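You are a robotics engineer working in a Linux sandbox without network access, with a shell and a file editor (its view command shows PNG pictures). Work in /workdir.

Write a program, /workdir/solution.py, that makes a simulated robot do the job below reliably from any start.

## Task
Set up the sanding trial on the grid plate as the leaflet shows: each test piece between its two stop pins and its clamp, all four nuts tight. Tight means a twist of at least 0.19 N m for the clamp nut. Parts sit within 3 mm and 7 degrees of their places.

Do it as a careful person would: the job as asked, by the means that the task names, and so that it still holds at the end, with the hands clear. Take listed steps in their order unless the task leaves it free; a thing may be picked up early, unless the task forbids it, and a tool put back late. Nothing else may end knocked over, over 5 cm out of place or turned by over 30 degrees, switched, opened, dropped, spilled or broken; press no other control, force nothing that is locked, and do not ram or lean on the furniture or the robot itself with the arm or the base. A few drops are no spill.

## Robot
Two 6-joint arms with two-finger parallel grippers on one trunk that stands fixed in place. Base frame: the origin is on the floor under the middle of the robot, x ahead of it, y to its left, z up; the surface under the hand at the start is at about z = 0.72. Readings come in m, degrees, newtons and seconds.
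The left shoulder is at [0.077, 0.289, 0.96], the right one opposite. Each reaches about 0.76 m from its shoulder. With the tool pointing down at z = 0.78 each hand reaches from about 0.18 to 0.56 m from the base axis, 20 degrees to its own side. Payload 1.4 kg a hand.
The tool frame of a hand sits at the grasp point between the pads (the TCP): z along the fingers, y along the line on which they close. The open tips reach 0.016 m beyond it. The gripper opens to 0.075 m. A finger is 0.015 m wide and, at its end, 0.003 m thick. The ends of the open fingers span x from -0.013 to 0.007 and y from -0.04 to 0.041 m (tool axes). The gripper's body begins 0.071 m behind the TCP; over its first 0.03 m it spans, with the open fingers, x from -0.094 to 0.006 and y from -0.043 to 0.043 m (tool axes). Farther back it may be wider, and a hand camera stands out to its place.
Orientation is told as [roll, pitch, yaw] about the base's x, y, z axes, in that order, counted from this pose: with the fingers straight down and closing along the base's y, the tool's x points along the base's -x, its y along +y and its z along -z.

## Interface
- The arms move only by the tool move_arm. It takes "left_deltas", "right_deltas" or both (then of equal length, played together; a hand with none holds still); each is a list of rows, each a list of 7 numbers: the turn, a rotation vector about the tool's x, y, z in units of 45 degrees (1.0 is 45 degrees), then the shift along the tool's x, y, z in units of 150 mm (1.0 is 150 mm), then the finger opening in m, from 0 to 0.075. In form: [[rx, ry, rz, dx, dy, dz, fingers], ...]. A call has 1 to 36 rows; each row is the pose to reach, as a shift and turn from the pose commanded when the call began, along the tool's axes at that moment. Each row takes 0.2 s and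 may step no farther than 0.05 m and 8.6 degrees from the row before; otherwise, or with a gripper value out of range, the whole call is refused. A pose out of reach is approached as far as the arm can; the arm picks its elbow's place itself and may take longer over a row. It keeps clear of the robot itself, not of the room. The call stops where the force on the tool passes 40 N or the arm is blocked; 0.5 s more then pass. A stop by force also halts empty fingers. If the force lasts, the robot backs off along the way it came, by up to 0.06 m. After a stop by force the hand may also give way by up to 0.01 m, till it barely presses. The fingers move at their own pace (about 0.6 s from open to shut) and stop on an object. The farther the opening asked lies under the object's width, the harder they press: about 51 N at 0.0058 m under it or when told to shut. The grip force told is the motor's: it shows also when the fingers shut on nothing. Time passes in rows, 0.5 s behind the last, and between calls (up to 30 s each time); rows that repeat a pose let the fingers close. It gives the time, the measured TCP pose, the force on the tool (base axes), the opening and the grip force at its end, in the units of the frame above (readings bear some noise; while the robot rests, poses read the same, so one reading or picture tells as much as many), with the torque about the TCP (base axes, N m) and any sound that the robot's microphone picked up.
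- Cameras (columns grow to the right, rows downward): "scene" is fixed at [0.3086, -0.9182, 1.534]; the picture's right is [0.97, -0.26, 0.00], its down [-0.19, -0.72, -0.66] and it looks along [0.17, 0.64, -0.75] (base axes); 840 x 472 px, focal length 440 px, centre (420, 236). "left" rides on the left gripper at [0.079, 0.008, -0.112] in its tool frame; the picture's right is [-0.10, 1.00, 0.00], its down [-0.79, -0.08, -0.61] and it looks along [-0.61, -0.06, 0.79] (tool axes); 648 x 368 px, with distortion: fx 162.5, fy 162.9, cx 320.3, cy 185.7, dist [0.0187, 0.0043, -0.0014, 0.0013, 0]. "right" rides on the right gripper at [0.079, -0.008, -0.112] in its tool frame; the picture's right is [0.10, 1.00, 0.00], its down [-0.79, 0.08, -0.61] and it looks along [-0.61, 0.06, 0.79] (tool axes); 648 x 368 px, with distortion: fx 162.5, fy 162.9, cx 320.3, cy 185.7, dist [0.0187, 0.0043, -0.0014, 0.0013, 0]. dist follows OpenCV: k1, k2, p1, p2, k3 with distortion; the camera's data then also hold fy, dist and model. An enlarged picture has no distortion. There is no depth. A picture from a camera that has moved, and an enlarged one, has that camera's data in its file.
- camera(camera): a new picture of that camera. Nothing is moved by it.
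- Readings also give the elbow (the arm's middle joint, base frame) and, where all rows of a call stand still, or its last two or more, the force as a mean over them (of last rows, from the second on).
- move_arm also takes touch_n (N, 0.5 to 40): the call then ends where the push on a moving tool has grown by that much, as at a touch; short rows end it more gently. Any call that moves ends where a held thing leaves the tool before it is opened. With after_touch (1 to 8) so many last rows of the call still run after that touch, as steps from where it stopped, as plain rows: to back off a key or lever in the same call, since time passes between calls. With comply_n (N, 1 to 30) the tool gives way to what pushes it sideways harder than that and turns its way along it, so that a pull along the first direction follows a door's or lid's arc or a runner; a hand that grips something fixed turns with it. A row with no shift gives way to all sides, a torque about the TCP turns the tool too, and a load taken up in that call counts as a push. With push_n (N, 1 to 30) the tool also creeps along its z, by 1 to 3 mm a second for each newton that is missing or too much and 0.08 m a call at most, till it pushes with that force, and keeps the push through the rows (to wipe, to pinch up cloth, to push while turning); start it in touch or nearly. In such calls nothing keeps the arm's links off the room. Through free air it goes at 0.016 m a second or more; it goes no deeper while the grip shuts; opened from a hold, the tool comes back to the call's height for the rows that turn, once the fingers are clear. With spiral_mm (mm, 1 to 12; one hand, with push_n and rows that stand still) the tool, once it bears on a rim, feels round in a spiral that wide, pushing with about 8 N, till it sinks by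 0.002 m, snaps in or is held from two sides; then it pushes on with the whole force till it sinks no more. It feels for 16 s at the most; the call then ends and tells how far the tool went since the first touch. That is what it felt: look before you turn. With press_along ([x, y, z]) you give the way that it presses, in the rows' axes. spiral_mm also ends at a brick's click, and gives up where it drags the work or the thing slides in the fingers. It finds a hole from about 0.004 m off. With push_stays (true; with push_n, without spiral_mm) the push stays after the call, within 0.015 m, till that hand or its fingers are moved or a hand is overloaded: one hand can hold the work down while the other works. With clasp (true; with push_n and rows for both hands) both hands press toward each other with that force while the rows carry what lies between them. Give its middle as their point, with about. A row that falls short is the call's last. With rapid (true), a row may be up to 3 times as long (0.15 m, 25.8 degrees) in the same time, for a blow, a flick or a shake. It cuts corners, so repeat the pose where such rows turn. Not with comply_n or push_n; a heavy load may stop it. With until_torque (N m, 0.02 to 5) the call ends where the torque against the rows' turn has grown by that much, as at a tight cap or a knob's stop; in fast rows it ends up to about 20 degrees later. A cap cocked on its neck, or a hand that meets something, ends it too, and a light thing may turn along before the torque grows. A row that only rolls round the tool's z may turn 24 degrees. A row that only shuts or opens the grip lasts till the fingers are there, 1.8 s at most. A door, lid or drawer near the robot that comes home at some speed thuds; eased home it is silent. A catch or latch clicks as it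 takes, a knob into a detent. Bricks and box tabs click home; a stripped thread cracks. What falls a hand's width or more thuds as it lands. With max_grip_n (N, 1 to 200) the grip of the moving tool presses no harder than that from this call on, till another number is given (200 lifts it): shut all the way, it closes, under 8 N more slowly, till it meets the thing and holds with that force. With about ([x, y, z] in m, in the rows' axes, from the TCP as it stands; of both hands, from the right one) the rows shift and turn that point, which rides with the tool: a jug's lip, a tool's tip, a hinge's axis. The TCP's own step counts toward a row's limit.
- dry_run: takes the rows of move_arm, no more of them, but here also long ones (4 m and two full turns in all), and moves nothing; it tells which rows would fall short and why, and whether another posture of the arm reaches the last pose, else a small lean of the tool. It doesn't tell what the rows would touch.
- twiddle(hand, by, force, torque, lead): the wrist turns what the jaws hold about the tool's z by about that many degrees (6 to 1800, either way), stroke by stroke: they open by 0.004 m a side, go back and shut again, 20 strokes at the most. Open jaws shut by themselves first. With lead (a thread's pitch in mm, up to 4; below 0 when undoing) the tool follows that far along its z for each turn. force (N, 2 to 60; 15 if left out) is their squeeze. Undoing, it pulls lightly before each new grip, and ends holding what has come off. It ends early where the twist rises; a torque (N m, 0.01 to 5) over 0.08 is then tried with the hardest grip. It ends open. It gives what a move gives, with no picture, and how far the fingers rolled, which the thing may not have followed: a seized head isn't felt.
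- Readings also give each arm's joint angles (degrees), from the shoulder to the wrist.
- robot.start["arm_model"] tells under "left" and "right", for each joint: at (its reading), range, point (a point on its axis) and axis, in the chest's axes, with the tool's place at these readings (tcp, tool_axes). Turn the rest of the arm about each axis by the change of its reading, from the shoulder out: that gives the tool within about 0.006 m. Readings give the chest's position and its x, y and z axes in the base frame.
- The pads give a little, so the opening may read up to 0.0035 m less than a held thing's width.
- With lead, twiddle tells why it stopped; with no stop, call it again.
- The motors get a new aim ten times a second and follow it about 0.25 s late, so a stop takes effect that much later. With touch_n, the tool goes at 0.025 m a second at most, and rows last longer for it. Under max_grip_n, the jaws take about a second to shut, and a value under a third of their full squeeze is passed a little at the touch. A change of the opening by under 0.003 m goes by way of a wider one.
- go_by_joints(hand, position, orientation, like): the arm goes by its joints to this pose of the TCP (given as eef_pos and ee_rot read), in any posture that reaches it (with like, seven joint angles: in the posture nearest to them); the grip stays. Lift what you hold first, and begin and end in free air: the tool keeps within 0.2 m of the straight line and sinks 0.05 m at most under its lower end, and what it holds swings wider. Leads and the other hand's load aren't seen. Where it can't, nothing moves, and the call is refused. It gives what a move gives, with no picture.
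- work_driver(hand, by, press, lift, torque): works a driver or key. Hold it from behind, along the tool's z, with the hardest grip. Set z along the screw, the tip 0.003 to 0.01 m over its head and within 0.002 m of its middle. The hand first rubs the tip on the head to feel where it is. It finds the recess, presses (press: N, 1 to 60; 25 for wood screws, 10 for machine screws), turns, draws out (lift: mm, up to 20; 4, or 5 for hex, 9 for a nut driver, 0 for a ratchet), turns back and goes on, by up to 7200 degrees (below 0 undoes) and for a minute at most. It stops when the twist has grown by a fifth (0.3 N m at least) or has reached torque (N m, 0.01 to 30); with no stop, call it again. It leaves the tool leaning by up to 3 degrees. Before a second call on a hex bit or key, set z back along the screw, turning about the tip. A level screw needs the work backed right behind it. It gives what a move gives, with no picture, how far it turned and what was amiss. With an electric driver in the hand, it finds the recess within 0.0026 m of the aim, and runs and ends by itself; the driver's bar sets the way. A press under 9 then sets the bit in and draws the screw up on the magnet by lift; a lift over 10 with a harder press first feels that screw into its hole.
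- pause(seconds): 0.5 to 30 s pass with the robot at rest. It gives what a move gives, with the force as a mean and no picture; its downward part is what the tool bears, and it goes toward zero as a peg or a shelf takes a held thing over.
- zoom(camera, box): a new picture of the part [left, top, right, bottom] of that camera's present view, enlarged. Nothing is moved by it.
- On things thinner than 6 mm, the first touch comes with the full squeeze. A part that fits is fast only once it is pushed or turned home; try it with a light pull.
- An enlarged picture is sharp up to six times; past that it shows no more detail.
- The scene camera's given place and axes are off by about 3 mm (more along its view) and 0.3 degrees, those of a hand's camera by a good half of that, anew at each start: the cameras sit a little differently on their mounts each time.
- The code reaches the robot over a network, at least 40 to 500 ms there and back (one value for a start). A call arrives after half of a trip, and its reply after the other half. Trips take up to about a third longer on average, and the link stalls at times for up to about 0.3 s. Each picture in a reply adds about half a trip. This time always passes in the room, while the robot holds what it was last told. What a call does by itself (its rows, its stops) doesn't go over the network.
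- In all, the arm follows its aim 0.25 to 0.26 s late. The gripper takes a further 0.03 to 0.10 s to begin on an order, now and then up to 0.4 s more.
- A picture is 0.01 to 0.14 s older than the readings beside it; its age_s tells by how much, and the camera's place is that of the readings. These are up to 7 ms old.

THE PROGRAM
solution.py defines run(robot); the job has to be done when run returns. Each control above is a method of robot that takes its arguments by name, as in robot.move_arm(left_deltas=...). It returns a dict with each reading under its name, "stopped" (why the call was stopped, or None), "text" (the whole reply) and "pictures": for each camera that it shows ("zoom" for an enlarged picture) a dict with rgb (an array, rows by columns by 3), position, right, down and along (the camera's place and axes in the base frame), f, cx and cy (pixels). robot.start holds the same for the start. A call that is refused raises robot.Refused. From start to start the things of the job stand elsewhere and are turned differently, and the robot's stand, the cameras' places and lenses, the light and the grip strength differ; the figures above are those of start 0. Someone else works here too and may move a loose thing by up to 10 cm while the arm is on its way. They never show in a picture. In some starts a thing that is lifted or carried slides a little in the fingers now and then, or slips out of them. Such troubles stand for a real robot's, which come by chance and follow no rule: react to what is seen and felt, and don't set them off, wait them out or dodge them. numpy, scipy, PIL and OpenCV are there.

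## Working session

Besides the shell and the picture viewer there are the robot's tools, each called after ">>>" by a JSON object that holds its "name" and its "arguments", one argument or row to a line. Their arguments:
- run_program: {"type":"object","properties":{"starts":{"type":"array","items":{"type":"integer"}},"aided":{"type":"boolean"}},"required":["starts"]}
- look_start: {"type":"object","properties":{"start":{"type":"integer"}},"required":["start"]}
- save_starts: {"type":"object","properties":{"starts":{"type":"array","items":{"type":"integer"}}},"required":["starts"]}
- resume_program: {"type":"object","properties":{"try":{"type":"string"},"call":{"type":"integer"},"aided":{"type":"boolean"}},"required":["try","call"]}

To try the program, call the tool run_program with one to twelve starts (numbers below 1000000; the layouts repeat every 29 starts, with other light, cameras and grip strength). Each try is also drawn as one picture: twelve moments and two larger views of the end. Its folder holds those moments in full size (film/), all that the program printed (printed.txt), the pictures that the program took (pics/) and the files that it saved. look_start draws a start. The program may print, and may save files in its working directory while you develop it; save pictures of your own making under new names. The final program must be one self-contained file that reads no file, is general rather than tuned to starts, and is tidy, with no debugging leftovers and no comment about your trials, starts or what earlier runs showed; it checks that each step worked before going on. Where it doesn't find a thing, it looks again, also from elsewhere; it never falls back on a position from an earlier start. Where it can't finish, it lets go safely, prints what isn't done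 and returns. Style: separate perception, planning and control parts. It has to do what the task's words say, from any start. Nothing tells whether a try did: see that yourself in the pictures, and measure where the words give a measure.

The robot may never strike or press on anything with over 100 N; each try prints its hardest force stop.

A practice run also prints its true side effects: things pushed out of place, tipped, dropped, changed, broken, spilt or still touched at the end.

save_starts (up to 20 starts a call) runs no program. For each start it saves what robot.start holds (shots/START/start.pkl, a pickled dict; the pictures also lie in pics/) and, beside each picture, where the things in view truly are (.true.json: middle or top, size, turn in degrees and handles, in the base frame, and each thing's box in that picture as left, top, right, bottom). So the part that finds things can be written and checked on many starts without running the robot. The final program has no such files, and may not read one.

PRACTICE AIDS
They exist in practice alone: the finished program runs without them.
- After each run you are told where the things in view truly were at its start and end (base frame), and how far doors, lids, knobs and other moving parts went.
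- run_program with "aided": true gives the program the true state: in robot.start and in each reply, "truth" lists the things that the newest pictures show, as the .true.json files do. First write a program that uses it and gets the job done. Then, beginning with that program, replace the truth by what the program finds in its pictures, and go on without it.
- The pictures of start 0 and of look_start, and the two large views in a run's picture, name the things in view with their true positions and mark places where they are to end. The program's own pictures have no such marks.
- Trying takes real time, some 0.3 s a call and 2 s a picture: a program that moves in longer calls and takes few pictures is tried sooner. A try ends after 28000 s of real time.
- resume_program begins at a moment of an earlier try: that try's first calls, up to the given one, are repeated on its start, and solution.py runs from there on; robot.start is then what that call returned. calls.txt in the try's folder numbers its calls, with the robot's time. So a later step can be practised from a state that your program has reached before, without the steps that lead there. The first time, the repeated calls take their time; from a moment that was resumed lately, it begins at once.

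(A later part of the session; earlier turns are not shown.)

View /workdir/pics/show.png

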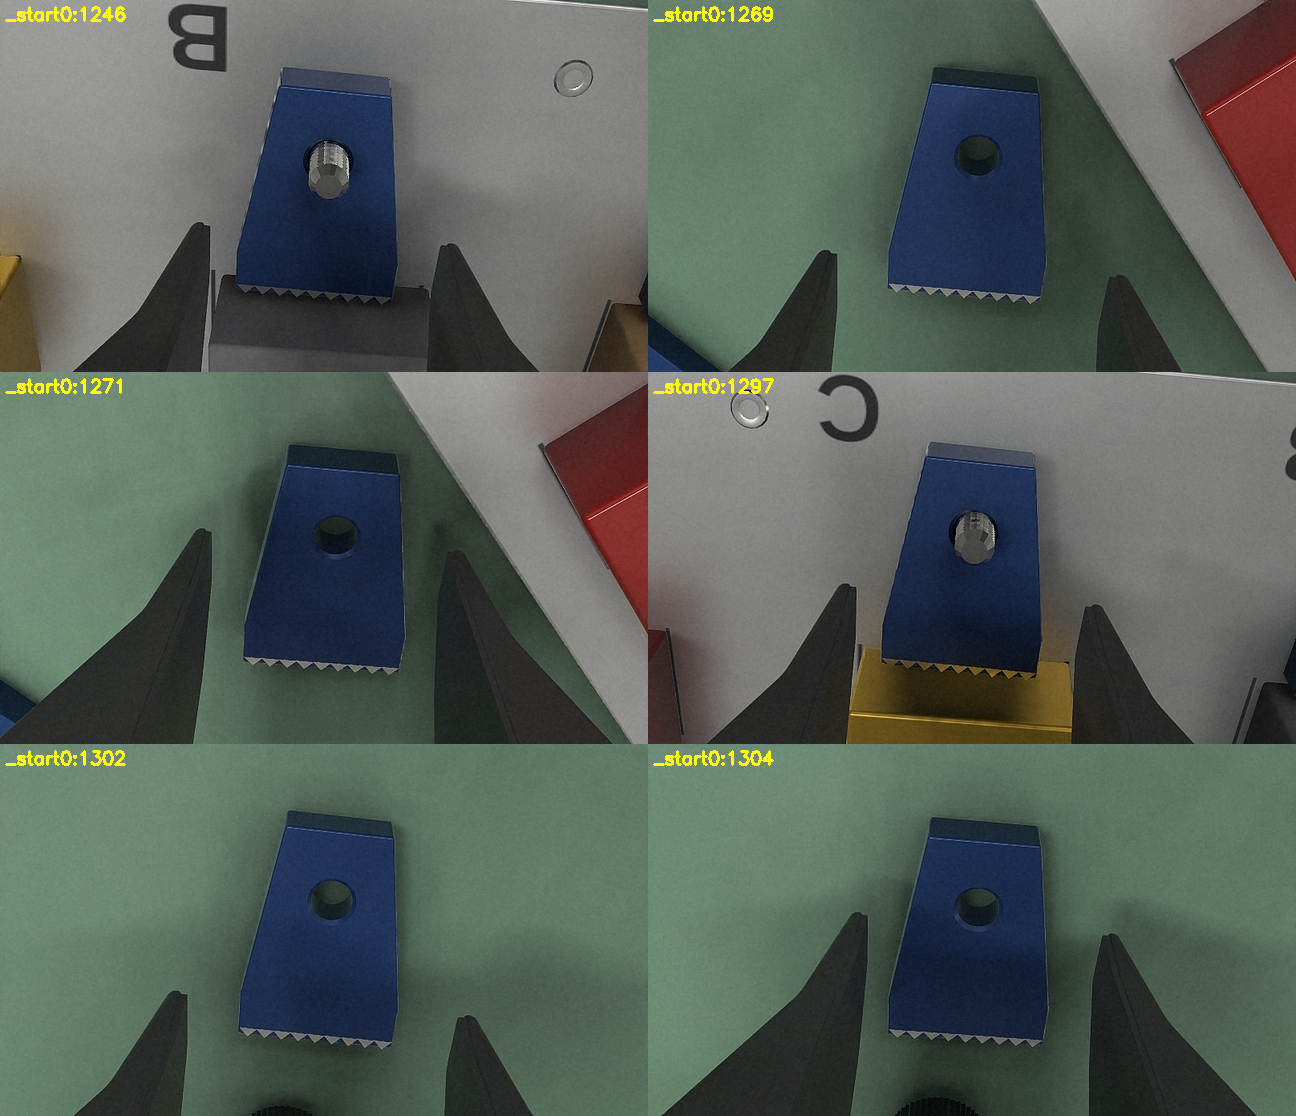

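```bash
cd /workdir && ls && wc -l src/*.py && cat build.sh && cat src/1_geometry.py src/2_parts.py
```

```text
build.sh
dev
pics
runs
shots
solution.py
src
src_bak_021
src_bak_027
src_bak_028
src_bak_031
src_bak_033
start0
  111 src/1_geometry.py
  136 src/2_parts.py
  546 src/3_perception.py
  379 src/4_planning.py
  290 src/5_control.py
  501 src/6_job.py
 1963 total
#!/bin/bash
# build.sh [experiment] -> development build; build.sh resume RUN CALL; build.sh final -> the clean program
cd /workdir
if [ "$1" = final ]; then cat src/[1-9]_*.py | grep -v '^ *dbg(' | grep -v ': dbg(' > solution.py
elif [ "$1" = resume ]; then cat src/[1-9]_*.py ${4:+dev/$4.py} dev/recorder.py | sed "s|^RESUME = None|RESUME = ('$(ls -d /workdir/runs/$2*)', $3)|" > solution.py
elif [ -n "$1" ]; then cat src/[1-9]_*.py dev/$1.py dev/recorder.py > solution.py
else cat src/[1-9]_*.py dev/recorder.py > solution.py; fi
python3 -m py_compile solution.py && rm -rf __pycache__
"""Sets up the sanding trial on the grid plate.

All places are kept in the plate's frame: the origin is the middle hole of row 1, x runs
from the studs to the holes, y to the left and z up from the plate's face. The joint
readings only tell roughly where a hand is, so each hand camera keeps measuring its own
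pose against the plate, and every grasp and every fit is lined up by sight.
"""
import copy
import itertools
from dataclasses import dataclass

import cv2
import numpy as np
from scipy.spatial.transform import Rotation

MM = 0.001
DEG = np.pi / 180


# ======================================================================================
# Geometry
# ======================================================================================

def rot(vector):
    return cv2.Rodrigues(np.asarray(vector, float))[0]


def rotvec(matrix):
    return Rotation.from_matrix(matrix[:3, :3]).as_rotvec()


def frame(position=(0, 0, 0), axes=np.eye(3)):
    pose = np.eye(4)
    pose[:3, :3], pose[:3, 3] = axes, position
    return pose


def level(x, y, z, yaw=0.0):
    return frame((x, y, z), rot((0, 0, yaw)))


def inv(pose):
    return frame(-pose[:3, :3].T @ pose[:3, 3], pose[:3, :3].T)


def apply(pose, points):
    return np.asarray(points, float) @ pose[:3, :3].T + pose[:3, 3]


def shifted(pose, x=0.0, y=0.0, z=0.0):
    return frame((x, y, z)) @ pose


def slid(pose, eye, height):
    """A pose moved along the line of sight to a height."""
    ray = (pose - eye)[:3, 3]
    return shifted(pose, *ray * (height - pose[2, 3]) / ray[2])


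def nudge(twist, pivot):
    """The motion that turns by twist[3:] about the pivot and then shifts by twist[:3]."""
    turn = rot(twist[3:6])
    return frame(pivot + twist[:3] - turn @ pivot, turn)


def twist_between(start, end, pivot):
    motion = end @ inv(start)
    return np.r_[apply(motion, pivot) - pivot, rotvec(motion)]


def twist_map(pose, pivot):
    """Turns small motions along and about a pose's own axes into twists about the pivot."""
    axes = pose[:3, :3]
    lever = np.cross(axes.T, pivot - pose[:3, 3]).T
    return np.block([[axes, lever], [np.zeros((3, 3)), axes]])


def distance(a, b):
    return np.linalg.norm(a[:2, 3] - b[:2, 3])


def yaw_of(pose):
    return np.arctan2(-pose[0, 1], pose[1, 1])


def lean_of(pose):
    return np.arccos(np.clip(pose[2, 2], -1, 1))


def wrap(angle, period=2 * np.pi):
    return (angle + period / 2) % period - period / 2


def tool_axes(yaw, tilt):
    """Fingers down with the camera behind them, tilted tips forward and turned by yaw."""
    return rot((0, 0, yaw)) @ rot((0, -tilt, 0)) @ np.diag([-1.0, 1.0, -1.0])


def prism(outline, bottom, top):
    return np.array([(x, y, z) for z in (bottom, top) for x, y in outline]) * MM


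def box(length, width, bottom, top):
    return prism([(i * length / 2, j * width / 2) for i in (-1, 1) for j in (-1, 1)], bottom, top)


def cylinder(diameter, bottom, top):
    turns = np.arange(32) * np.pi / 16
    return prism(np.c_[np.cos(turns), np.sin(turns)] * diameter / 2, bottom, top)


# ======================================================================================
# The parts, and where the leaflet puts them
# ======================================================================================

@dataclass(frozen=True, eq=False)
class Kind:
    """A sort of part: convex solids in its own frame, and how to tell it and to hold it."""
    name: str
    colour: str
    solids: tuple
    symmetry: float = 0.0      # smallest turn that leaves it looking the same; 0 if round
    holds: tuple = ()          # a point between the pads, the line on which they close and the width, in mm
    mass: float = 0.03
    faces: tuple = ()          # further outlines that show, each with the colour inside it
    leans: tuple = (0,)        # the angles, in degrees, at which it can rest on a level

    @property
    def vivid(self):
        return self.colour not in ("black", "grey")

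    @property
    def corners(self):
        return np.concatenate(self.solids)

    @property
    def size(self):
        return np.ptp(self.corners, axis=0)

    @property
    def middle(self):
        return self.corners.min(0) + self.size / 2

    def resting(self, lean=0):
        """Its pose when it rests at this lean with its middle over the origin."""
        axes = rot((0, lean * DEG, 0))
        return frame((*-(axes @ self.middle)[:2], -(self.corners @ axes[2]).min()), axes)


@dataclass(eq=False)
class Thing:
    kind: Kind
    pose: np.ndarray
    score: float = 1.0         # how well it matched when it was last seen
    seated: bool = False       # whether its stem is out of sight in a hole

    @property
    def solids(self):
        return [apply(self.pose, solid) for solid in self.kind.solids[:1 if self.seated else None]]

    @property
    def corners(self):
        return np.concatenate(self.solids)

    @property
    def middle(self):
        return apply(self.pose, self.kind.middle)

    @property
    def upright(self):
        return lean_of(self.pose) < 20 * DEG

    @property
    def symmetry(self):
        return self.kind.symmetry or (0.0 if abs(self.pose[2, 2]) > 0.94 else 2 * np.pi)

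    def is_under(self, point):
        corners = self.corners[:, :2].astype(np.float32)
        return cv2.pointPolygonTest(cv2.convexHull(corners), (float(point[0]), float(point[1])), False) > 0

    def turned_from(self, pose):
        return wrap(yaw_of(self.pose) - yaw_of(pose), self.symmetry) if self.symmetry else 0.0


def test_piece(name, colour, length, mass):
    holds = [((0, 0, 13), (0, 1, 0), 50), ((0, 0, 13), (1, 0, 0), length)]
    bevelled = np.r_[box(length, 48.4, 0.8, 27.2), box(length - 1.6, 50, 0.8, 27.2), box(length - 1.6, 48.4, 0, 28)]
    return Kind(name + " test piece", colour, (bevelled,), np.pi, tuple(hold for hold in holds if hold[2] < 70), mass)


def round_holds(height, width):
    return tuple(((0, 0, height), (np.cos(a), np.sin(a), 0), width) for a in np.arange(0, 180, 15) * DEG)


BEECH = test_piece("beech", "wood", 132, 0.13)
PRIMED = test_piece("primed", "grey", 100, 0.15)
BRASS = test_piece("brass", "yellow", 36, 0.42)
LACQUERED = test_piece("lacquered", "red", 68, 0.1)
PIN = Kind("stop pin", "black", (np.r_[cylinder(12.9, 0, 15.2), cylinder(11.4, 0, 16)],
                                 np.r_[cylinder(7.9, -10, 0), cylinder(4.5, -12, 0)]),
           holds=round_holds(9.5, 13), leans=(90, 180))
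CLAMP_OUTLINE = [(-14.9, -10.8), (23.8, -17.8), (32.6, -17.8), (32.6, 17.8), (23.8, 17.8), (-14.9, 10.8)]
CLAMP = Kind("clamp", "blue", (prism(CLAMP_OUTLINE, 0, 10),), 2 * np.pi,
             (((-7, 0, 6), (0, 1, 0), 27), ((3, 0, 6), (0, 1, 0), 31), ((26, 0, 6), (0, 1, 0), 36),
              ((9.5, 0, 6), (1, 0, 0), 49)), 0.06,
             ((prism(CLAMP_OUTLINE, 10, 10), "blue"), (cylinder(9, 9.4, 9.4), "not blue")))
NUT = Kind("nut", "black", (np.r_[cylinder(25, 4.8, 15), cylinder(23.5, 4.8, 15.6)], cylinder(16, 0, 4.8)),
           holds=round_holds(9.5, 25), leans=(0, 47, 90, 180))
RACK = Kind("pin rack", "wood", (box(80, 160, 0, 21),), np.pi)
RACK_SEATS = [level(x * MM, y * MM, RACK.size[2]) for x in (-20, 20) for y in (60, 20, -20, -60)]

TABLE_HEIGHT = 0.72
TABLE = -16 * MM
PITCH = 32 * MM
PLATE_NEAR, PLATE_FAR, PLATE_SIDE = -110.2 * MM, 118.2 * MM, 184.4 * MM
PLATE = Kind("grid plate", "steel", (box(228.4, 368.8, -16, 0) + (4 * MM, 0, 0),))
HOLES = np.array([(row * PITCH, column * PITCH, -0.6 * MM) for row in range(4) for column in range(-5, 6)])
LETTERS = np.array([(-98.1, 116.3, 0), (-97.8, 21, 0), (-97.8, -74.6, 0), (-98.1, -171.4, 0)]) * MM
STUD = Kind("stud", "steel", (cylinder(8, 0, 20),))
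STUD_X = -77.9 * MM

# Each station's letter, its middle line, the row of its pins and its test piece.
STATIONS = (("A", 4.5 * PITCH, 4, BEECH), ("B", 1.5 * PITCH, 3, PRIMED),
            ("C", -1.5 * PITCH, 1, BRASS), ("D", -4.5 * PITCH, 2, LACQUERED))
PIECES = tuple(piece for *_, piece in STATIONS)
STUD_FEET = np.array([(STUD_X, y, 0) for _, y, _, _ in STATIONS])


@dataclass(frozen=True, eq=False)
class Step:
    letter: str
    kind: Kind
    place: np.ndarray


def leaflet_steps():
    """All that is to be done, in the leaflet's order."""
    pins, pieces, clamps, nuts = [], [], [], []
    for letter, y, row, piece in STATIONS:
        x = (row - 1) * PITCH
        pins += [Step(letter, PIN, level(x, y + side * PITCH / 2, 0)) for side in (1, -1)]
        pieces.append(Step(letter, piece, level(x - (PIN.size[0] + piece.size[0]) / 2, y, 0)))
        clamps.append(Step(letter, CLAMP, level(STUD_X, y, 0)))
        nuts.append(Step(letter, NUT, level(STUD_X, y, CLAMP.size[2])))
    return pins + pieces + clamps + nuts
```

```bash
cd /workdir && cat src/3_perception.py
```

```text
# ======================================================================================
# Perception
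# ======================================================================================

# Weights on the logarithms of red, green and blue that make a colour stand out; any one of several may do.
CONTRAST = {
    "shade": [(-0.33, -0.34, -0.33)], "black": [(0.2, -1.3, 0.1), (0.1, 0, -1.1), (-0.9, 0, 0)],
    "blue": [(-1, 0, 1)], "not blue": [(1, 0, -1)], "red": [(1, -1, 0)], "yellow": [(0.5, 0.5, -1)],
    "wood": [(1, 0, -1)], "grey": [(1, -2, 1), (-0.4, -0.5, -0.4)], "steel": [(1.5, -1, 0.5)],
}


FINGER = np.array([(-55, -60, 21), (-13, -28, 7.3), (15.5, -6, 2.3)])     # z, front edge and thickness in mm


def finger_solids(opening):
    """Both fingers, each as two convex solids in the tool's frame."""
    solids = []
    for side in (-1, 1):
        cuts = [np.array([(x, side * (opening / 2 / MM + y), z) for x in (6, front) for y in (0, thick)]) * MM
                for z, front, thick in FINGER]
        solids += [np.r_[cuts[0], cuts[1]], np.r_[cuts[1], cuts[2]]]
    return solids


def colour_cast(rgb):
    """The gains that undo a camera's tint, taken from the green of the table."""
    pixels = cv2.GaussianBlur(rgb, (0, 0), 1.5).reshape(-1, 3).astype(np.float32) + 1
    green = pixels[(2 * pixels[:, 1] > 1.12 * (pixels[:, 0] + pixels[:, 2])) & (pixels[:, 1] > pixels[:, 0])
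                   & (pixels[:, 1] > 50)]
    if len(green) < 1000:
        return np.ones(3, np.float32)
    return (np.array([0.79, 1.0, 0.87]) / np.median(green / green[:, 1:2], axis=0)).astype(np.float32)


class View:
    """One picture, with the pose of its camera and the part of it that the gripper hides."""

    def __init__(self, picture, gains):
        self.log = np.log(picture["rgb"].astype(np.float32) * gains + 6)
        self.focal = np.array([picture["f"], picture.get("fy", picture["f"])])
        self.centre = np.array([picture["cx"], picture["cy"]])
        self.lens = picture.get("dist")
        left, _, right = np.linalg.svd(np.stack([picture[k] for k in ("right", "down", "along")], 1))
        self.pose = frame(picture["position"], left @ right)
        self.hidden = np.zeros(self.log.shape[:2], np.uint8)
        self._colours = None

    def pixels(self, points):
        seen = apply(inv(self.pose), points)
        depth = np.maximum(seen[..., 2], 1e-3)
        x, y = seen[..., 0] / depth, seen[..., 1] / depth
        if self.lens is not None:
            k1, k2, p1, p2, k3 = self.lens
            r2 = np.minimum(x * x + y * y, 12)
            gain = 1 + r2 * (k1 + r2 * (k2 + r2 * k3))
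            x, y = (x * gain + 2 * p1 * x * y + p2 * (r2 + 2 * x * x),
                    y * gain + 2 * p2 * x * y + p1 * (r2 + 2 * y * y))
        return np.stack([x, y], -1) * self.focal + self.centre - 0.5

    def on_level(self, pixel, height):
        """Where the ray through a pixel meets a level, or None."""
        flat = (np.asarray(pixel, float) + 0.5 - self.centre) / self.focal
        if self.lens is not None:
            flat = cv2.undistortPoints(flat.reshape(1, 1, 2), np.eye(3), np.asarray(self.lens, float)).ravel()
        ray = self.pose[:3, :3] @ np.r_[flat, 1]
        if ray[2] > -0.15 * np.linalg.norm(ray):
            return None
        return self.pose[:3, 3] + ray * (height - self.pose[2, 3]) / ray[2]

    def scale(self, point):
        """Pixels to a metre at a point."""
        return self.focal[0] / max(apply(inv(self.pose), point)[2], 0.02)

    def covers(self, pixels):
        return ((pixels >= 0) & (pixels <= np.array(self.hidden.shape[::-1]) - 1)).all(-1)

    def sample(self, pixels, colour):
        """A colour's contrasts at a grid of pixels; NaN where the picture shows nothing."""
        grid = np.clip(pixels, -1e4, 1e4).astype(np.float32)
        values = cv2.remap(self.log, grid, None, cv2.INTER_LINEAR) @ np.array(CONTRAST[colour], np.float32).T
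        hidden = cv2.remap(self.hidden, grid, None, cv2.INTER_NEAREST)
        return np.where((self.covers(pixels) & (hidden == 0))[..., None], values, np.nan)

    def at(self, points, image):
        """An image's values where a grid of points shows in this picture, and zero where it does not."""
        pixels = np.clip(self.pixels(points), -1e4, 1e4).astype(np.float32)
        return cv2.remap(np.float32(image * (self.hidden == 0)), pixels, None, cv2.INTER_LINEAR)

    def silhouette(self, solids, origin=(0, 0), shape=None):
        mask = np.zeros(self.hidden.shape if shape is None else shape, np.uint8)
        for solid in solids:
            corners = np.clip(self.pixels(solid) - origin, -5000, 5000)
            cv2.fillConvexPoly(mask, cv2.convexHull(np.round(corners * 16).astype(np.int32)), 1, shift=4)
        return mask

    def hide(self, solids, margin=1.0 * MM):
        width = 2 * int(np.ceil(margin * self.focal[0] / 0.14)) + 1
        self.hidden |= cv2.dilate(self.silhouette(solids), np.ones((width, width), np.uint8))

    def without(self, things):
        """The same picture with these things hidden too."""
        self.colours()
        view = copy.copy(self)
        view.hidden = self.hidden.copy()
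        view.hide([solid for thing in things for solid in thing.solids
                   if apply(inv(self.pose), solid)[:, 2].min() > 0.01])
        return view

    def colours(self):
        """A mask of each colour that the job's things have, and of the table's green."""
        if self._colours is None:
            log = cv2.GaussianBlur(self.log, (0, 0), 0.7)
            red, blue, light = log[..., 0] - log[..., 1], log[..., 2] - log[..., 1], log.mean(-1)
            green = (red + blue < -0.19) & (red < -0.07)
            usual = np.median(light[(self.hidden == 0) & (light > np.percentile(light, 30))])
            yellow = (cv2.dilate(np.uint8((blue < -0.75) & (red < 0.55)), np.ones((5, 5))) > 0) & (blue < -0.5)
            vivid = {"blue": blue - red > 0.38, "red": (red > 0.55) & (blue > -0.4), "yellow": yellow,
                     "wood": (red > 0.1) & (blue < -0.22) & ~yellow}
            plain = ~np.any(list(vivid.values()), axis=0)
            black = (light < usual - 0.72) | (~green & plain & (light < usual - 0.5))
            self._colours = dict(vivid, green=green, black=black & ~vivid["blue"] & ~vivid["red"],
                                 grey=plain & ~green)
        return self._colours


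@dataclass
class Marks:
    """Model points, and how far each was seen from its place along a direction in the picture."""
    points: np.ndarray
    pixels: np.ndarray
    normals: np.ndarray
    noise: np.ndarray
    is_edge: np.ndarray
    sought: int = 0

    @staticmethod
    def join(parts):
        names = ("points", "pixels", "normals", "noise", "is_edge")
        return Marks(*(np.concatenate([getattr(p, n) for p in parts]) for n in names), sum(p.sought for p in parts))


def edge_marks(view, points, normals, colour, reach):
    """Looks along each outward normal for the place where the colour's contrast falls off."""
    if not len(points):
        return Marks(np.zeros((0, 3)), np.zeros((0, 2)), np.zeros((0, 2)), np.zeros(0), np.zeros(0))
    reach = int(np.ceil(reach))
    start = view.pixels(points)
    steps = np.arange(-reach - 2, reach + 3)
    line = start[:, None] + steps[:, None] * normals[:, None]
    along = normals[:, None, ::-1] * (1, -1)
    profile = np.mean([view.sample(line + side * along, colour) for side in (-1, 0, 1)], axis=0)
    drop = (profile[:, :-4] + 2 * profile[:, 1:-3] - 2 * profile[:, 3:-1] - profile[:, 4:]).max(-1) / 3
    visible = np.isfinite(drop[:, reach - 1:reach + 2]).all(1)
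    liking = np.nan_to_num(drop, nan=-9) * (1 - 0.4 * (steps[2:-2] / reach) ** 2)
    best = np.clip(liking.argmax(1), 1, 2 * reach - 1)
    before, peak, after = (drop[np.arange(len(points)), best + k] for k in (-1, 0, 1))
    good = visible & (peak > 0.1) & (peak >= before) & (peak >= after)
    offset = best - reach + 0.5 * (before - after) / (before - 2 * peak + after - 1e-9)
    count = good.sum()
    noise = (0.45 + 0.06 * reach) * np.sqrt(max(1, count / 80))
    return Marks(points[good], (start + offset[:, None] * normals)[good], normals[good],
                 np.full(count, noise), np.ones(count), visible.sum())


def outline_marks(view, solids, colour, reach):
    """Edge marks along the joint silhouette of convex solids."""
    hulls = []
    for solid in solids:
        pixels = view.pixels(solid)
        hulls.append(cv2.convexHull(pixels.astype(np.float32), returnPoints=False).ravel())
    points, normals = [np.zeros((0, 3))], [np.zeros((0, 2))]
    for solid, hull in zip(solids, hulls):
        corners = np.r_[solid[hull], solid[hull[:1]]]
        lengths = np.linalg.norm(np.diff(view.pixels(corners), axis=0), axis=1) + 1e-9
        ends = np.cumsum(lengths)
        places = np.linspace(0, ends[-1], int(np.clip(ends[-1] / 3, 16, 160)), endpoint=False)
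        side = np.searchsorted(ends, places, side="right")
        run = corners[side + 1] - corners[side]
        found = corners[side + 1] - run * ((ends[side] - places) / lengths[side])[:, None]
        pixels = view.pixels(found)
        tangent = view.pixels(found + 0.01 * run) - pixels
        outward = tangent[:, ::-1] * (1, -1) / (np.linalg.norm(tangent, axis=1)[:, None] + 1e-12)
        free = np.ones(len(found), bool)
        for other, other_hull in zip(solids, hulls):
            if other is not solid:
                contour = view.pixels(other[other_hull]).astype(np.float32)
                free &= [cv2.pointPolygonTest(contour, tuple(p), False) < 0 for p in pixels + 2 * outward]
        points.append(found[free])
        normals.append(outward[free])
    return edge_marks(view, np.concatenate(points), np.concatenate(normals), colour, reach)


def spot_marks(view, points, seen, blur):
    """Marks for points that were found again in both directions."""
    points, seen = np.reshape(points, (-1, 3)), np.reshape(seen, (-1, 3))
    noise = np.array([np.hypot(0.25, blur * view.scale(p)) for p in points])
    return Marks(np.tile(points, (2, 1)), np.tile(view.pixels(seen), (2, 1)), np.repeat(np.eye(2), len(points), 0),
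                 np.tile(noise, 2), np.zeros(2 * len(points)))


def flat_patch(view, pose, centre, half, step):
    """The brightness of a square of the plate's face, as if seen from straight above."""
    line = np.arange(-half, half + 1) * step
    grid = np.stack([*np.meshgrid(line, line, indexing="ij"), np.zeros((len(line),) * 2)], -1)
    return np.exp(-view.sample(view.pixels(apply(pose, centre + grid)), "shade")[..., 0]), grid


def hole_marks(view, pose, reach):
    step, half = 0.5 * MM, 14
    slack = int(np.ceil(reach / step))
    line = np.arange(-half, half + 1) * step
    template = np.clip((np.hypot(*np.meshgrid(line, line)) - 3.7 * MM) / MM, 0, 1).astype(np.float32)
    holes, seen = [], []
    for hole in HOLES[view.covers(view.pixels(apply(pose, HOLES)))]:
        patch, _ = flat_patch(view, pose, hole, half + slack, step)
        if np.isnan(patch[slack:-slack, slack:-slack]).any():
            continue
        face = np.nanmedian(patch)
        match = cv2.matchTemplate(np.fmin(patch, face).astype(np.float32), template, cv2.TM_CCOEFF_NORMED)
        i, j = np.unravel_index(match.argmax(), match.shape)
        if match[i, j] > 0.62 and 0 < i < 2 * slack and 0 < j < 2 * slack:
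            peak = [0.5 * (a - c) / (a - 2 * b + c - 1e-9) for a, b, c in (match[i - 1:i + 2, j], match[i, j - 1:j + 2])]
            holes.append(hole)
            seen.append(hole + np.array([i + peak[0] - slack, j + peak[1] - slack, 0]) * step)
    return spot_marks(view, apply(pose, np.reshape(holes, (-1, 3))), apply(pose, np.reshape(seen, (-1, 3))),
                      0.15 * MM + 0.03 * reach)


def letter_marks(view, pose):
    letters, seen = [], []
    for letter in LETTERS:
        patch, grid = flat_patch(view, pose, letter, 24, 0.4 * MM)
        if np.isfinite(patch).all():
            ink = np.clip((0.8 - patch / np.median(patch)) / 0.3, 0, 1)
            if 80 < ink.sum() < 700 and ink.sum() - ink[2:-2, 2:-2].sum() < 2:
                letters.append(letter)
                seen.append(letter + np.average(grid.reshape(-1, 3), axis=0, weights=ink.ravel()))
    return spot_marks(view, apply(pose, np.reshape(letters, (-1, 3))), apply(pose, np.reshape(seen, (-1, 3))),
                      0.4 * MM)


def rim_marks(view, pose, reach):
    """Edge marks along the four edges of the plate's face."""
    corners = apply(pose, [(PLATE_NEAR, -PLATE_SIDE, 0), (PLATE_FAR, -PLATE_SIDE, 0),
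                           (PLATE_FAR, PLATE_SIDE, 0), (PLATE_NEAR, PLATE_SIDE, 0)])
    runs = np.repeat(np.roll(corners, -1, 0) - corners, 40, 0)
    points = np.repeat(corners, 40, 0) + runs * np.tile(np.linspace(0.03, 0.97, 40), 4)[:, None]
    tangent = view.pixels(points + 0.002 * runs) - view.pixels(points)
    normals = tangent[:, ::-1] * (-1, 1) / (np.linalg.norm(tangent, axis=1)[:, None] + 1e-12)
    marks = edge_marks(view, points, normals, "steel", max(2, reach * view.scale(pose[:3, 3])))
    marks.noise *= 2
    return marks


@dataclass
class Fit:
    """How a model has to be moved, about a pivot, to match a picture."""
    twist: np.ndarray
    spread: np.ndarray
    edges: float        # share of the visible outline that matches
    spots: int          # holes and letters that match


def fit_model(view, measure, reaches, prior, pivot):
    """Moves a model until the marks from measure(motion, reach) agree with it, within a prior spread."""
    weight = np.zeros((7, 7))
    weight[:6, :6], weight[6, 6] = np.linalg.inv(prior), 1 / 0.4 ** 2
    state = np.zeros(7)             # the twist, and how much wider than life the edges look
    for reach in reaches:
        motion = nudge(state, pivot)
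        marks = measure(motion, reach)
        points = apply(inv(motion), marks.points)

        def misses(x):
            gaps = ((view.pixels(apply(nudge(x, pivot), points)) - marks.pixels) * marks.normals).sum(1)
            return gaps + x[6] * marks.is_edge

        for tolerance in (8, 4, 2, 1.5, 1.5):
            miss = misses(state)
            slopes = np.stack([(misses(state + 1e-5 * e) - miss) / 1e-5 for e in np.eye(7)], 1)
            trust = 1 / (marks.noise ** 2 + (miss / tolerance) ** 2) / (1 + (miss / (3 * tolerance * marks.noise)) ** 2)
            information = slopes.T @ (slopes * trust[:, None]) + weight
            state = state - np.linalg.solve(information, slopes.T @ (trust * miss) + weight @ state)
    allowed = np.where(marks.is_edge, 0.3 * MM * view.scale(pivot), 2 * marks.noise)
    close = np.abs(misses(state)) < np.clip(allowed, 1.5, np.where(marks.is_edge, 2.2, np.inf))
    return Fit(state[:6], np.linalg.inv(information)[:6, :6],
               (close * marks.is_edge).sum() / max(marks.sought, 12), int((close * (1 - marks.is_edge)).sum()) // 2)


def fit_plate(view, things, clamps, prior, pivot):
    """Fits the plate, as far as it shows between the things, and the clamps that sit on its studs."""
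    view = view.without([thing for thing in things if thing not in clamps])
    face = view.without(clamps)
    outlines = [apply(shifted(clamp.pose, *min((stud - clamp.pose[:3, 3] for stud in STUD_FEET), key=np.linalg.norm)), solid)
                for clamp in clamps for solid in (CLAMP.solids[0], CLAMP.faces[0][0])
                if distance(clamp.pose, view.pose) < 0.2]
    doubt = np.sqrt(np.trace((twist_map(frame(pivot), np.zeros(3)) @ prior @ twist_map(frame(pivot), np.zeros(3)).T)[:2, :2]))

    def measure(pose, reach):
        marks = [rim_marks(face, pose, reach)]
        if reach < 13 * MM:
            marks.append(hole_marks(face, pose, reach))
            for solid in outlines:
                marks.append(outline_marks(view, [apply(pose, solid)], "blue", max(2, reach * view.scale(solid[0]))))
                marks[-1].noise *= 3
        if reach < 3 * MM:
            marks.append(letter_marks(face, pose))
        return Marks.join(marks)

    reaches = [r * MM for r in (50, 30, 16) if doubt > r * MM / 3] + [np.clip(4 * doubt, 6 * MM, 12 * MM), 2.5 * MM]
    fits = [fit_model(view, measure, reaches[first:], prior, pivot) for first in range(len(reaches) - 1)]
    return max(fits, key=lambda fit: fit.spots + 10 * fit.edges)


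def fit_solids(view, groups, reach, prior, pivot):
    """Fits groups of (solids, colour) that move as one, starting from up to reach off."""
    def measure(motion, pixels):
        return Marks.join([outline_marks(view, [apply(motion, s) for s in solids], colour, pixels)
                           for solids, colour in groups])

    first = max(4.0, reach * view.scale(groups[0][0][0].mean(0)))
    return fit_model(view, measure, np.geomspace(first, 3, 4), prior, pivot)


def find_plate(view):
    """How well the picture shows the plate, a grey rectangle on green, and its rough pose in the view's frame."""
    step = 6 * MM
    xs, ys = np.arange(0.1, 0.8, step), np.arange(-0.8, 0.5, step)
    height = TABLE_HEIGHT - TABLE
    colours = view.colours()
    votes = view.at(np.stack(np.meshgrid(xs, ys, height, indexing="ij"), -1)[:, :, 0],
                    (colours["grey"] & ~colours["black"]) * 1.0 - colours["green"])
    x, y = np.meshgrid(*[np.arange(-42, 43) * step] * 2, indexing="ij")
    best, pose = 0.0, None
    for yaw in np.arange(-45, 46, 3) * DEG:
        u, v = x * np.cos(yaw) + y * np.sin(yaw), y * np.cos(yaw) - x * np.sin(yaw)
        outside = np.maximum(np.maximum(PLATE_NEAR - u, u - PLATE_FAR), np.abs(v) - PLATE_SIDE)
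        shape = (outside < 0) / (outside < 0).sum() - ((outside > 0) & (outside < 0.02)) / ((outside > 0) & (outside < 0.02)).sum()
        match = cv2.filter2D(votes, -1, shape.astype(np.float32), borderType=cv2.BORDER_CONSTANT)[xs < 0.6]
        i, j = np.unravel_index(match.argmax(), match.shape)
        if match[i, j] > best:
            best, pose = match[i, j], level(xs[i], ys[j], height, yaw)
    return best, pose


def surface_at(point):
    on_plate = PLATE_NEAR < point[0] < PLATE_FAR and abs(point[1]) < PLATE_SIDE
    return 0.0 if on_plate else TABLE


def colour_mask(view, kind):
    """The pixels that may belong to a kind of part. Glare makes black look grey, which counts off the plate."""
    colours = view.colours()
    if kind is RACK:
        return colours["wood"] | colours["black"]
    if kind.vivid:
        return colours[kind.colour]
    x, y = np.meshgrid(np.linspace(PLATE_NEAR, PLATE_FAR, 9), np.linspace(-PLATE_SIDE, PLATE_SIDE, 13))
    points = np.array([(*spot, z) for spot in zip(x.ravel(), y.ravel()) for z in (TABLE, 0)])
    points = points[apply(inv(view.pose), points)[:, 2] > 0.02]
    on_plate = cv2.dilate(view.silhouette([points] if len(points) else []), np.ones((5, 5), np.uint8)) > 0
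    return (colours["black"] & (kind.colour == "black")) | (colours["grey"] & ~on_plate)


def landing(view, pixel, height, supports):
    """Where the ray through a pixel comes down to a height over one of the supports, else over the table."""
    spots = [(view.on_level(pixel, height + support.corners[:, 2].max()), support) for support in supports]
    spots = [spot for spot, support in spots if spot is not None and support.is_under(spot)]
    return max(spots, key=lambda spot: spot[2]) if spots else view.on_level(pixel, height + TABLE)


def find_things(view, kind, lean, supports):
    """Everything in a picture that has the colour and the silhouette of a kind of part resting at a lean."""
    rest = kind.resting(lean)
    mask = (colour_mask(view, kind) & (view.hidden == 0)).astype(np.uint8)
    votes = ((2.0 * mask - 1) * (view.hidden == 0)).astype(np.float32)
    solids = [apply(rest, solid) for solid in kind.solids]
    middle = np.concatenate(solids).mean(0)
    symmetry = Thing(kind, rest).symmetry
    count, labels, stats, centres = cv2.connectedComponentsWithStats(mask)
    found = []
    for blob in range(1, count):
        spot = landing(view, centres[blob], middle[2], supports) if stats[blob, 4] >= 12 else None
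        if spot is None or np.linalg.norm(spot[:2]) > 0.8:
            continue
        here = []
        for yaw in np.arange(0, max(symmetry, 1e-3), 7.5 * DEG):
            pose = level(*spot, yaw) @ frame(-middle)
            placed = [apply(pose, solid) for solid in solids]
            pixels = view.pixels(np.concatenate(placed))
            area = cv2.contourArea(cv2.convexHull(pixels.astype(np.float32)))
            if not 0.4 < stats[blob, 4] / max(area, 1) < 4.5 or area > 60000:
                continue
            border = int(max(2, 0.1 * np.sqrt(area)))
            origin = np.floor(pixels.min(0)) - border
            shape = (np.ceil(pixels.max(0)) + border - origin + 1).astype(int)
            inner = view.silhouette(placed, origin, shape[::-1])
            ring = cv2.dilate(inner, np.ones((2 * border + 1,) * 2, np.uint8)) - inner
            template = (0.6 * inner / inner.sum() - 0.4 * ring / ring.sum()).astype(np.float32)
            play = (np.maximum(stats[blob, 2:4] - shape, 0) // 2 + 3 * border).astype(int)
            window = cv2.warpAffine(votes, np.c_[np.eye(2), play - origin], tuple(shape + 2 * play), flags=cv2.INTER_NEAREST)
            match = cv2.matchTemplate(window, template, cv2.TM_CCORR)
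            for i, j in np.argwhere((match > 0.55) & (match == cv2.dilate(match, np.ones((9, 9))))):
                moved = view.on_level(centres[blob] + (j, i) - play, spot[2])
                if moved is not None:
                    here.append(Thing(kind, shifted(pose, *(moved - spot)) @ rest, float(match[i, j])))
        found += here
    return distinct(found)


def same_place(a, b):
    return np.linalg.norm((a.middle - b.middle)[:2]) < 0.65 * a.kind.size[:2].min()


def stacked(a, b):
    low, high = sorted((a, b), key=lambda thing: thing.middle[2])
    return a.kind is not b.kind and high.corners[:, 2].min() > low.corners[:, 2].max() - 5 * MM


def distinct(things):
    """The best of the things that stand in the same place."""
    kept = []
    for thing in sorted(things, key=lambda t: -t.score):
        if not any(same_place(thing, other) for other in kept):
            kept.append(thing)
    return kept


def colour_share(view, thing):
    """How much of a thing's silhouette has its colour; None if the picture shows too little of it."""
    blends_in = thing.kind.colour == "grey" and any(surface_at(corner) > TABLE for corner in thing.corners)
    if blends_in or not view.covers(view.pixels(thing.corners)).all():
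        return None
    inside = view.silhouette(thing.solids[:1]) > 0
    shown = inside & (view.hidden == 0)
    if shown.sum() < max(20, 0.6 * inside.sum()):
        return None
    return colour_mask(view, thing.kind)[shown].mean()


def refine(view, thing, spread, reach, axes=np.eye(3)):
    """A thing fitted to its outline in a picture; spread holds its doubt in mm and degrees along the axes."""
    turn = np.kron(np.eye(2), axes)
    prior = turn @ np.diag((np.array(spread) * np.repeat([MM, DEG], 3)) ** 2) @ turn.T
    outlines = [thing.solids] + [thing.solids[:1]] * (thing.kind is PIN and not thing.seated)
    faces = [([apply(thing.pose, face)], colour) for face, colour in thing.kind.faces]
    fit = fit_solids(view, [(solids, thing.kind.colour) for solids in outlines] + faces, reach, prior, thing.middle)
    return Thing(thing.kind, nudge(fit.twist, thing.middle) @ thing.pose, fit.edges, thing.seated)


def refine_resting(view, thing, reach, height_doubt=1.0):
    turn = 8 if thing.symmetry else 0.01
    return refine(view, thing, (reach / MM, reach / MM, height_doubt, 0.1, 0.1, turn), reach)


CELL = 10 * MM


class Bench:
    """What is known to lie where."""

    def __init__(self):
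        self.plate = Thing(PLATE, np.eye(4))
        self.studs = [Thing(STUD, frame(foot)) for foot in STUD_FEET]
        self.placed, self.loose = [], []
        self.fallen = set()                               # the kinds of which one may lie tipped over
        self.spots = np.stack(np.meshgrid(np.arange(-0.3, 0.4, CELL), np.arange(-0.6, 0.6, CELL), TABLE), -1)[:, :, 0]
        self.bare = np.zeros(self.spots.shape[:2], bool)  # the spots where the table itself has been seen
        self.covered = self.bare.copy()                   # those where something else has been seen

    def of_kind(self, kind):
        return [thing for thing in self.loose if thing.kind is kind]

    def around(self, thing=None):
        return [other for other in [self.plate] + self.studs + self.placed + self.loose if other is not thing]

    def leaflet_height(self, points):
        """How high the leaflet is at these points: it is what rises, leaning back, behind the plate."""
        board = np.uint8(self.covered & ~self.bare & (self.spots[..., 0] > PLATE_FAR + 0.03))
        heights = TABLE + 1.7 * CELL * np.cumsum(cv2.morphologyEx(board, cv2.MORPH_OPEN, np.ones((21, 5))), axis=1)
        column, row = np.moveaxis(np.round((points - self.spots[0, 0])[..., :2] / CELL).astype(int), -1, 0)
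        return heights[np.clip(row, 0, heights.shape[0] - 1), np.clip(column, 0, heights.shape[1] - 1)]

    def on_table(self, thing):
        """Whether a thing lies on the plate or amid bare table, unlike a drawing on the leaflet."""
        near = np.linalg.norm((self.spots - thing.middle)[..., :2], axis=-1) < thing.kind.size.max() / 2 + 0.06
        return surface_at(thing.middle) > TABLE or self.bare[near].sum() > 0.15 * near.sum()

    def clear_view(self, view, thing):
        """The view without the things that may cover a thing or run together with it."""
        eye = view.pose[:3, 3]
        nearer = np.linalg.norm(thing.middle - eye)
        return view.without([other for other in self.studs + self.placed + self.loose
                             if other.kind is not RACK and not (other.kind is thing.kind and same_place(thing, other))
                             and other.corners[:, 2].max() > thing.middle[2]
                             and (other.kind.colour == thing.kind.colour or np.linalg.norm(other.middle - eye) < nearer)])

    def notice(self, view, kinds):
        """Brings the list of loose things up to date with a wide picture."""
        eye = view.pose[:3, 3]
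        sight = 0.12 + 0.9 * (eye[2] - TABLE)

        def near(thing):
            return distance(view.pose, thing.pose) < sight

        votes = view.at(self.spots, np.where(view.colours()["green"], 1, -1))
        ranges = np.linalg.norm((self.spots - eye)[..., :2], axis=-1)
        self.bare |= (votes > 0.5) & (ranges < 1.3 * sight)
        self.covered |= (votes < -0.5) & (ranges < 1.6 * sight)
        for thing in [t for t in self.loose if near(t)]:
            share = colour_share(self.clear_view(view, thing), thing)
            if share is not None and share < 0.35:
                self.loose.remove(thing)
        for kind in kinds:
            for thing in filter(near, self._sightings(view, kind)):
                if not self.on_table(thing) or any(other.kind is kind and same_place(thing, other) for other in self.placed):
                    continue
                thing = refine_resting(self.clear_view(view, thing), thing, 5 * MM, 0.3)
                if thing.score > (0.6 if kind.vivid else 0.72):
                    self._enter(thing)

    def _sightings(self, view, kind):
        racks = self.of_kind(RACK) if kind is PIN else []
        seated = [Thing(PIN, rack.pose @ seat, seated=True) for rack in racks for seat in RACK_SEATS]
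        seated = [pin for pin in seated if (colour_share(view, pin) or 0) > 0.7]
        leans, supports = [0] * (0 in kind.leans), [self.plate]
        if kind in self.fallen:
            leans = kind.leans
            supports += [other for other in self.placed + self.loose if other.kind in PIECES + (RACK,) and other.kind is not kind]
        view = view.without([other for other in self.placed + seated if other not in supports])
        return seated + [thing for lean in leans for thing in find_things(view, kind, lean, supports)]

    def _enter(self, thing):
        rivals = [other for other in self.loose if (same_place(thing, other) or same_place(other, thing))
                  and not stacked(thing, other)]
        known = [other for other in rivals if other.kind is thing.kind and abs(lean_of(other.pose) - lean_of(thing.pose)) < 20 * DEG]
        if known:
            old = known[0]
            spare = yaw_of(thing.pose) - yaw_of(old.pose) - thing.turned_from(old.pose)
            old.pose, old.score, old.seated = nudge(np.r_[np.zeros(5), -spare], thing.middle) @ thing.pose, thing.score, thing.seated
        elif all((other.kind.vivid, other.score) < (thing.kind.vivid, thing.score) for other in rivals):
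            self.loose = [other for other in self.loose if other not in rivals]
            self.loose.append(thing)
```

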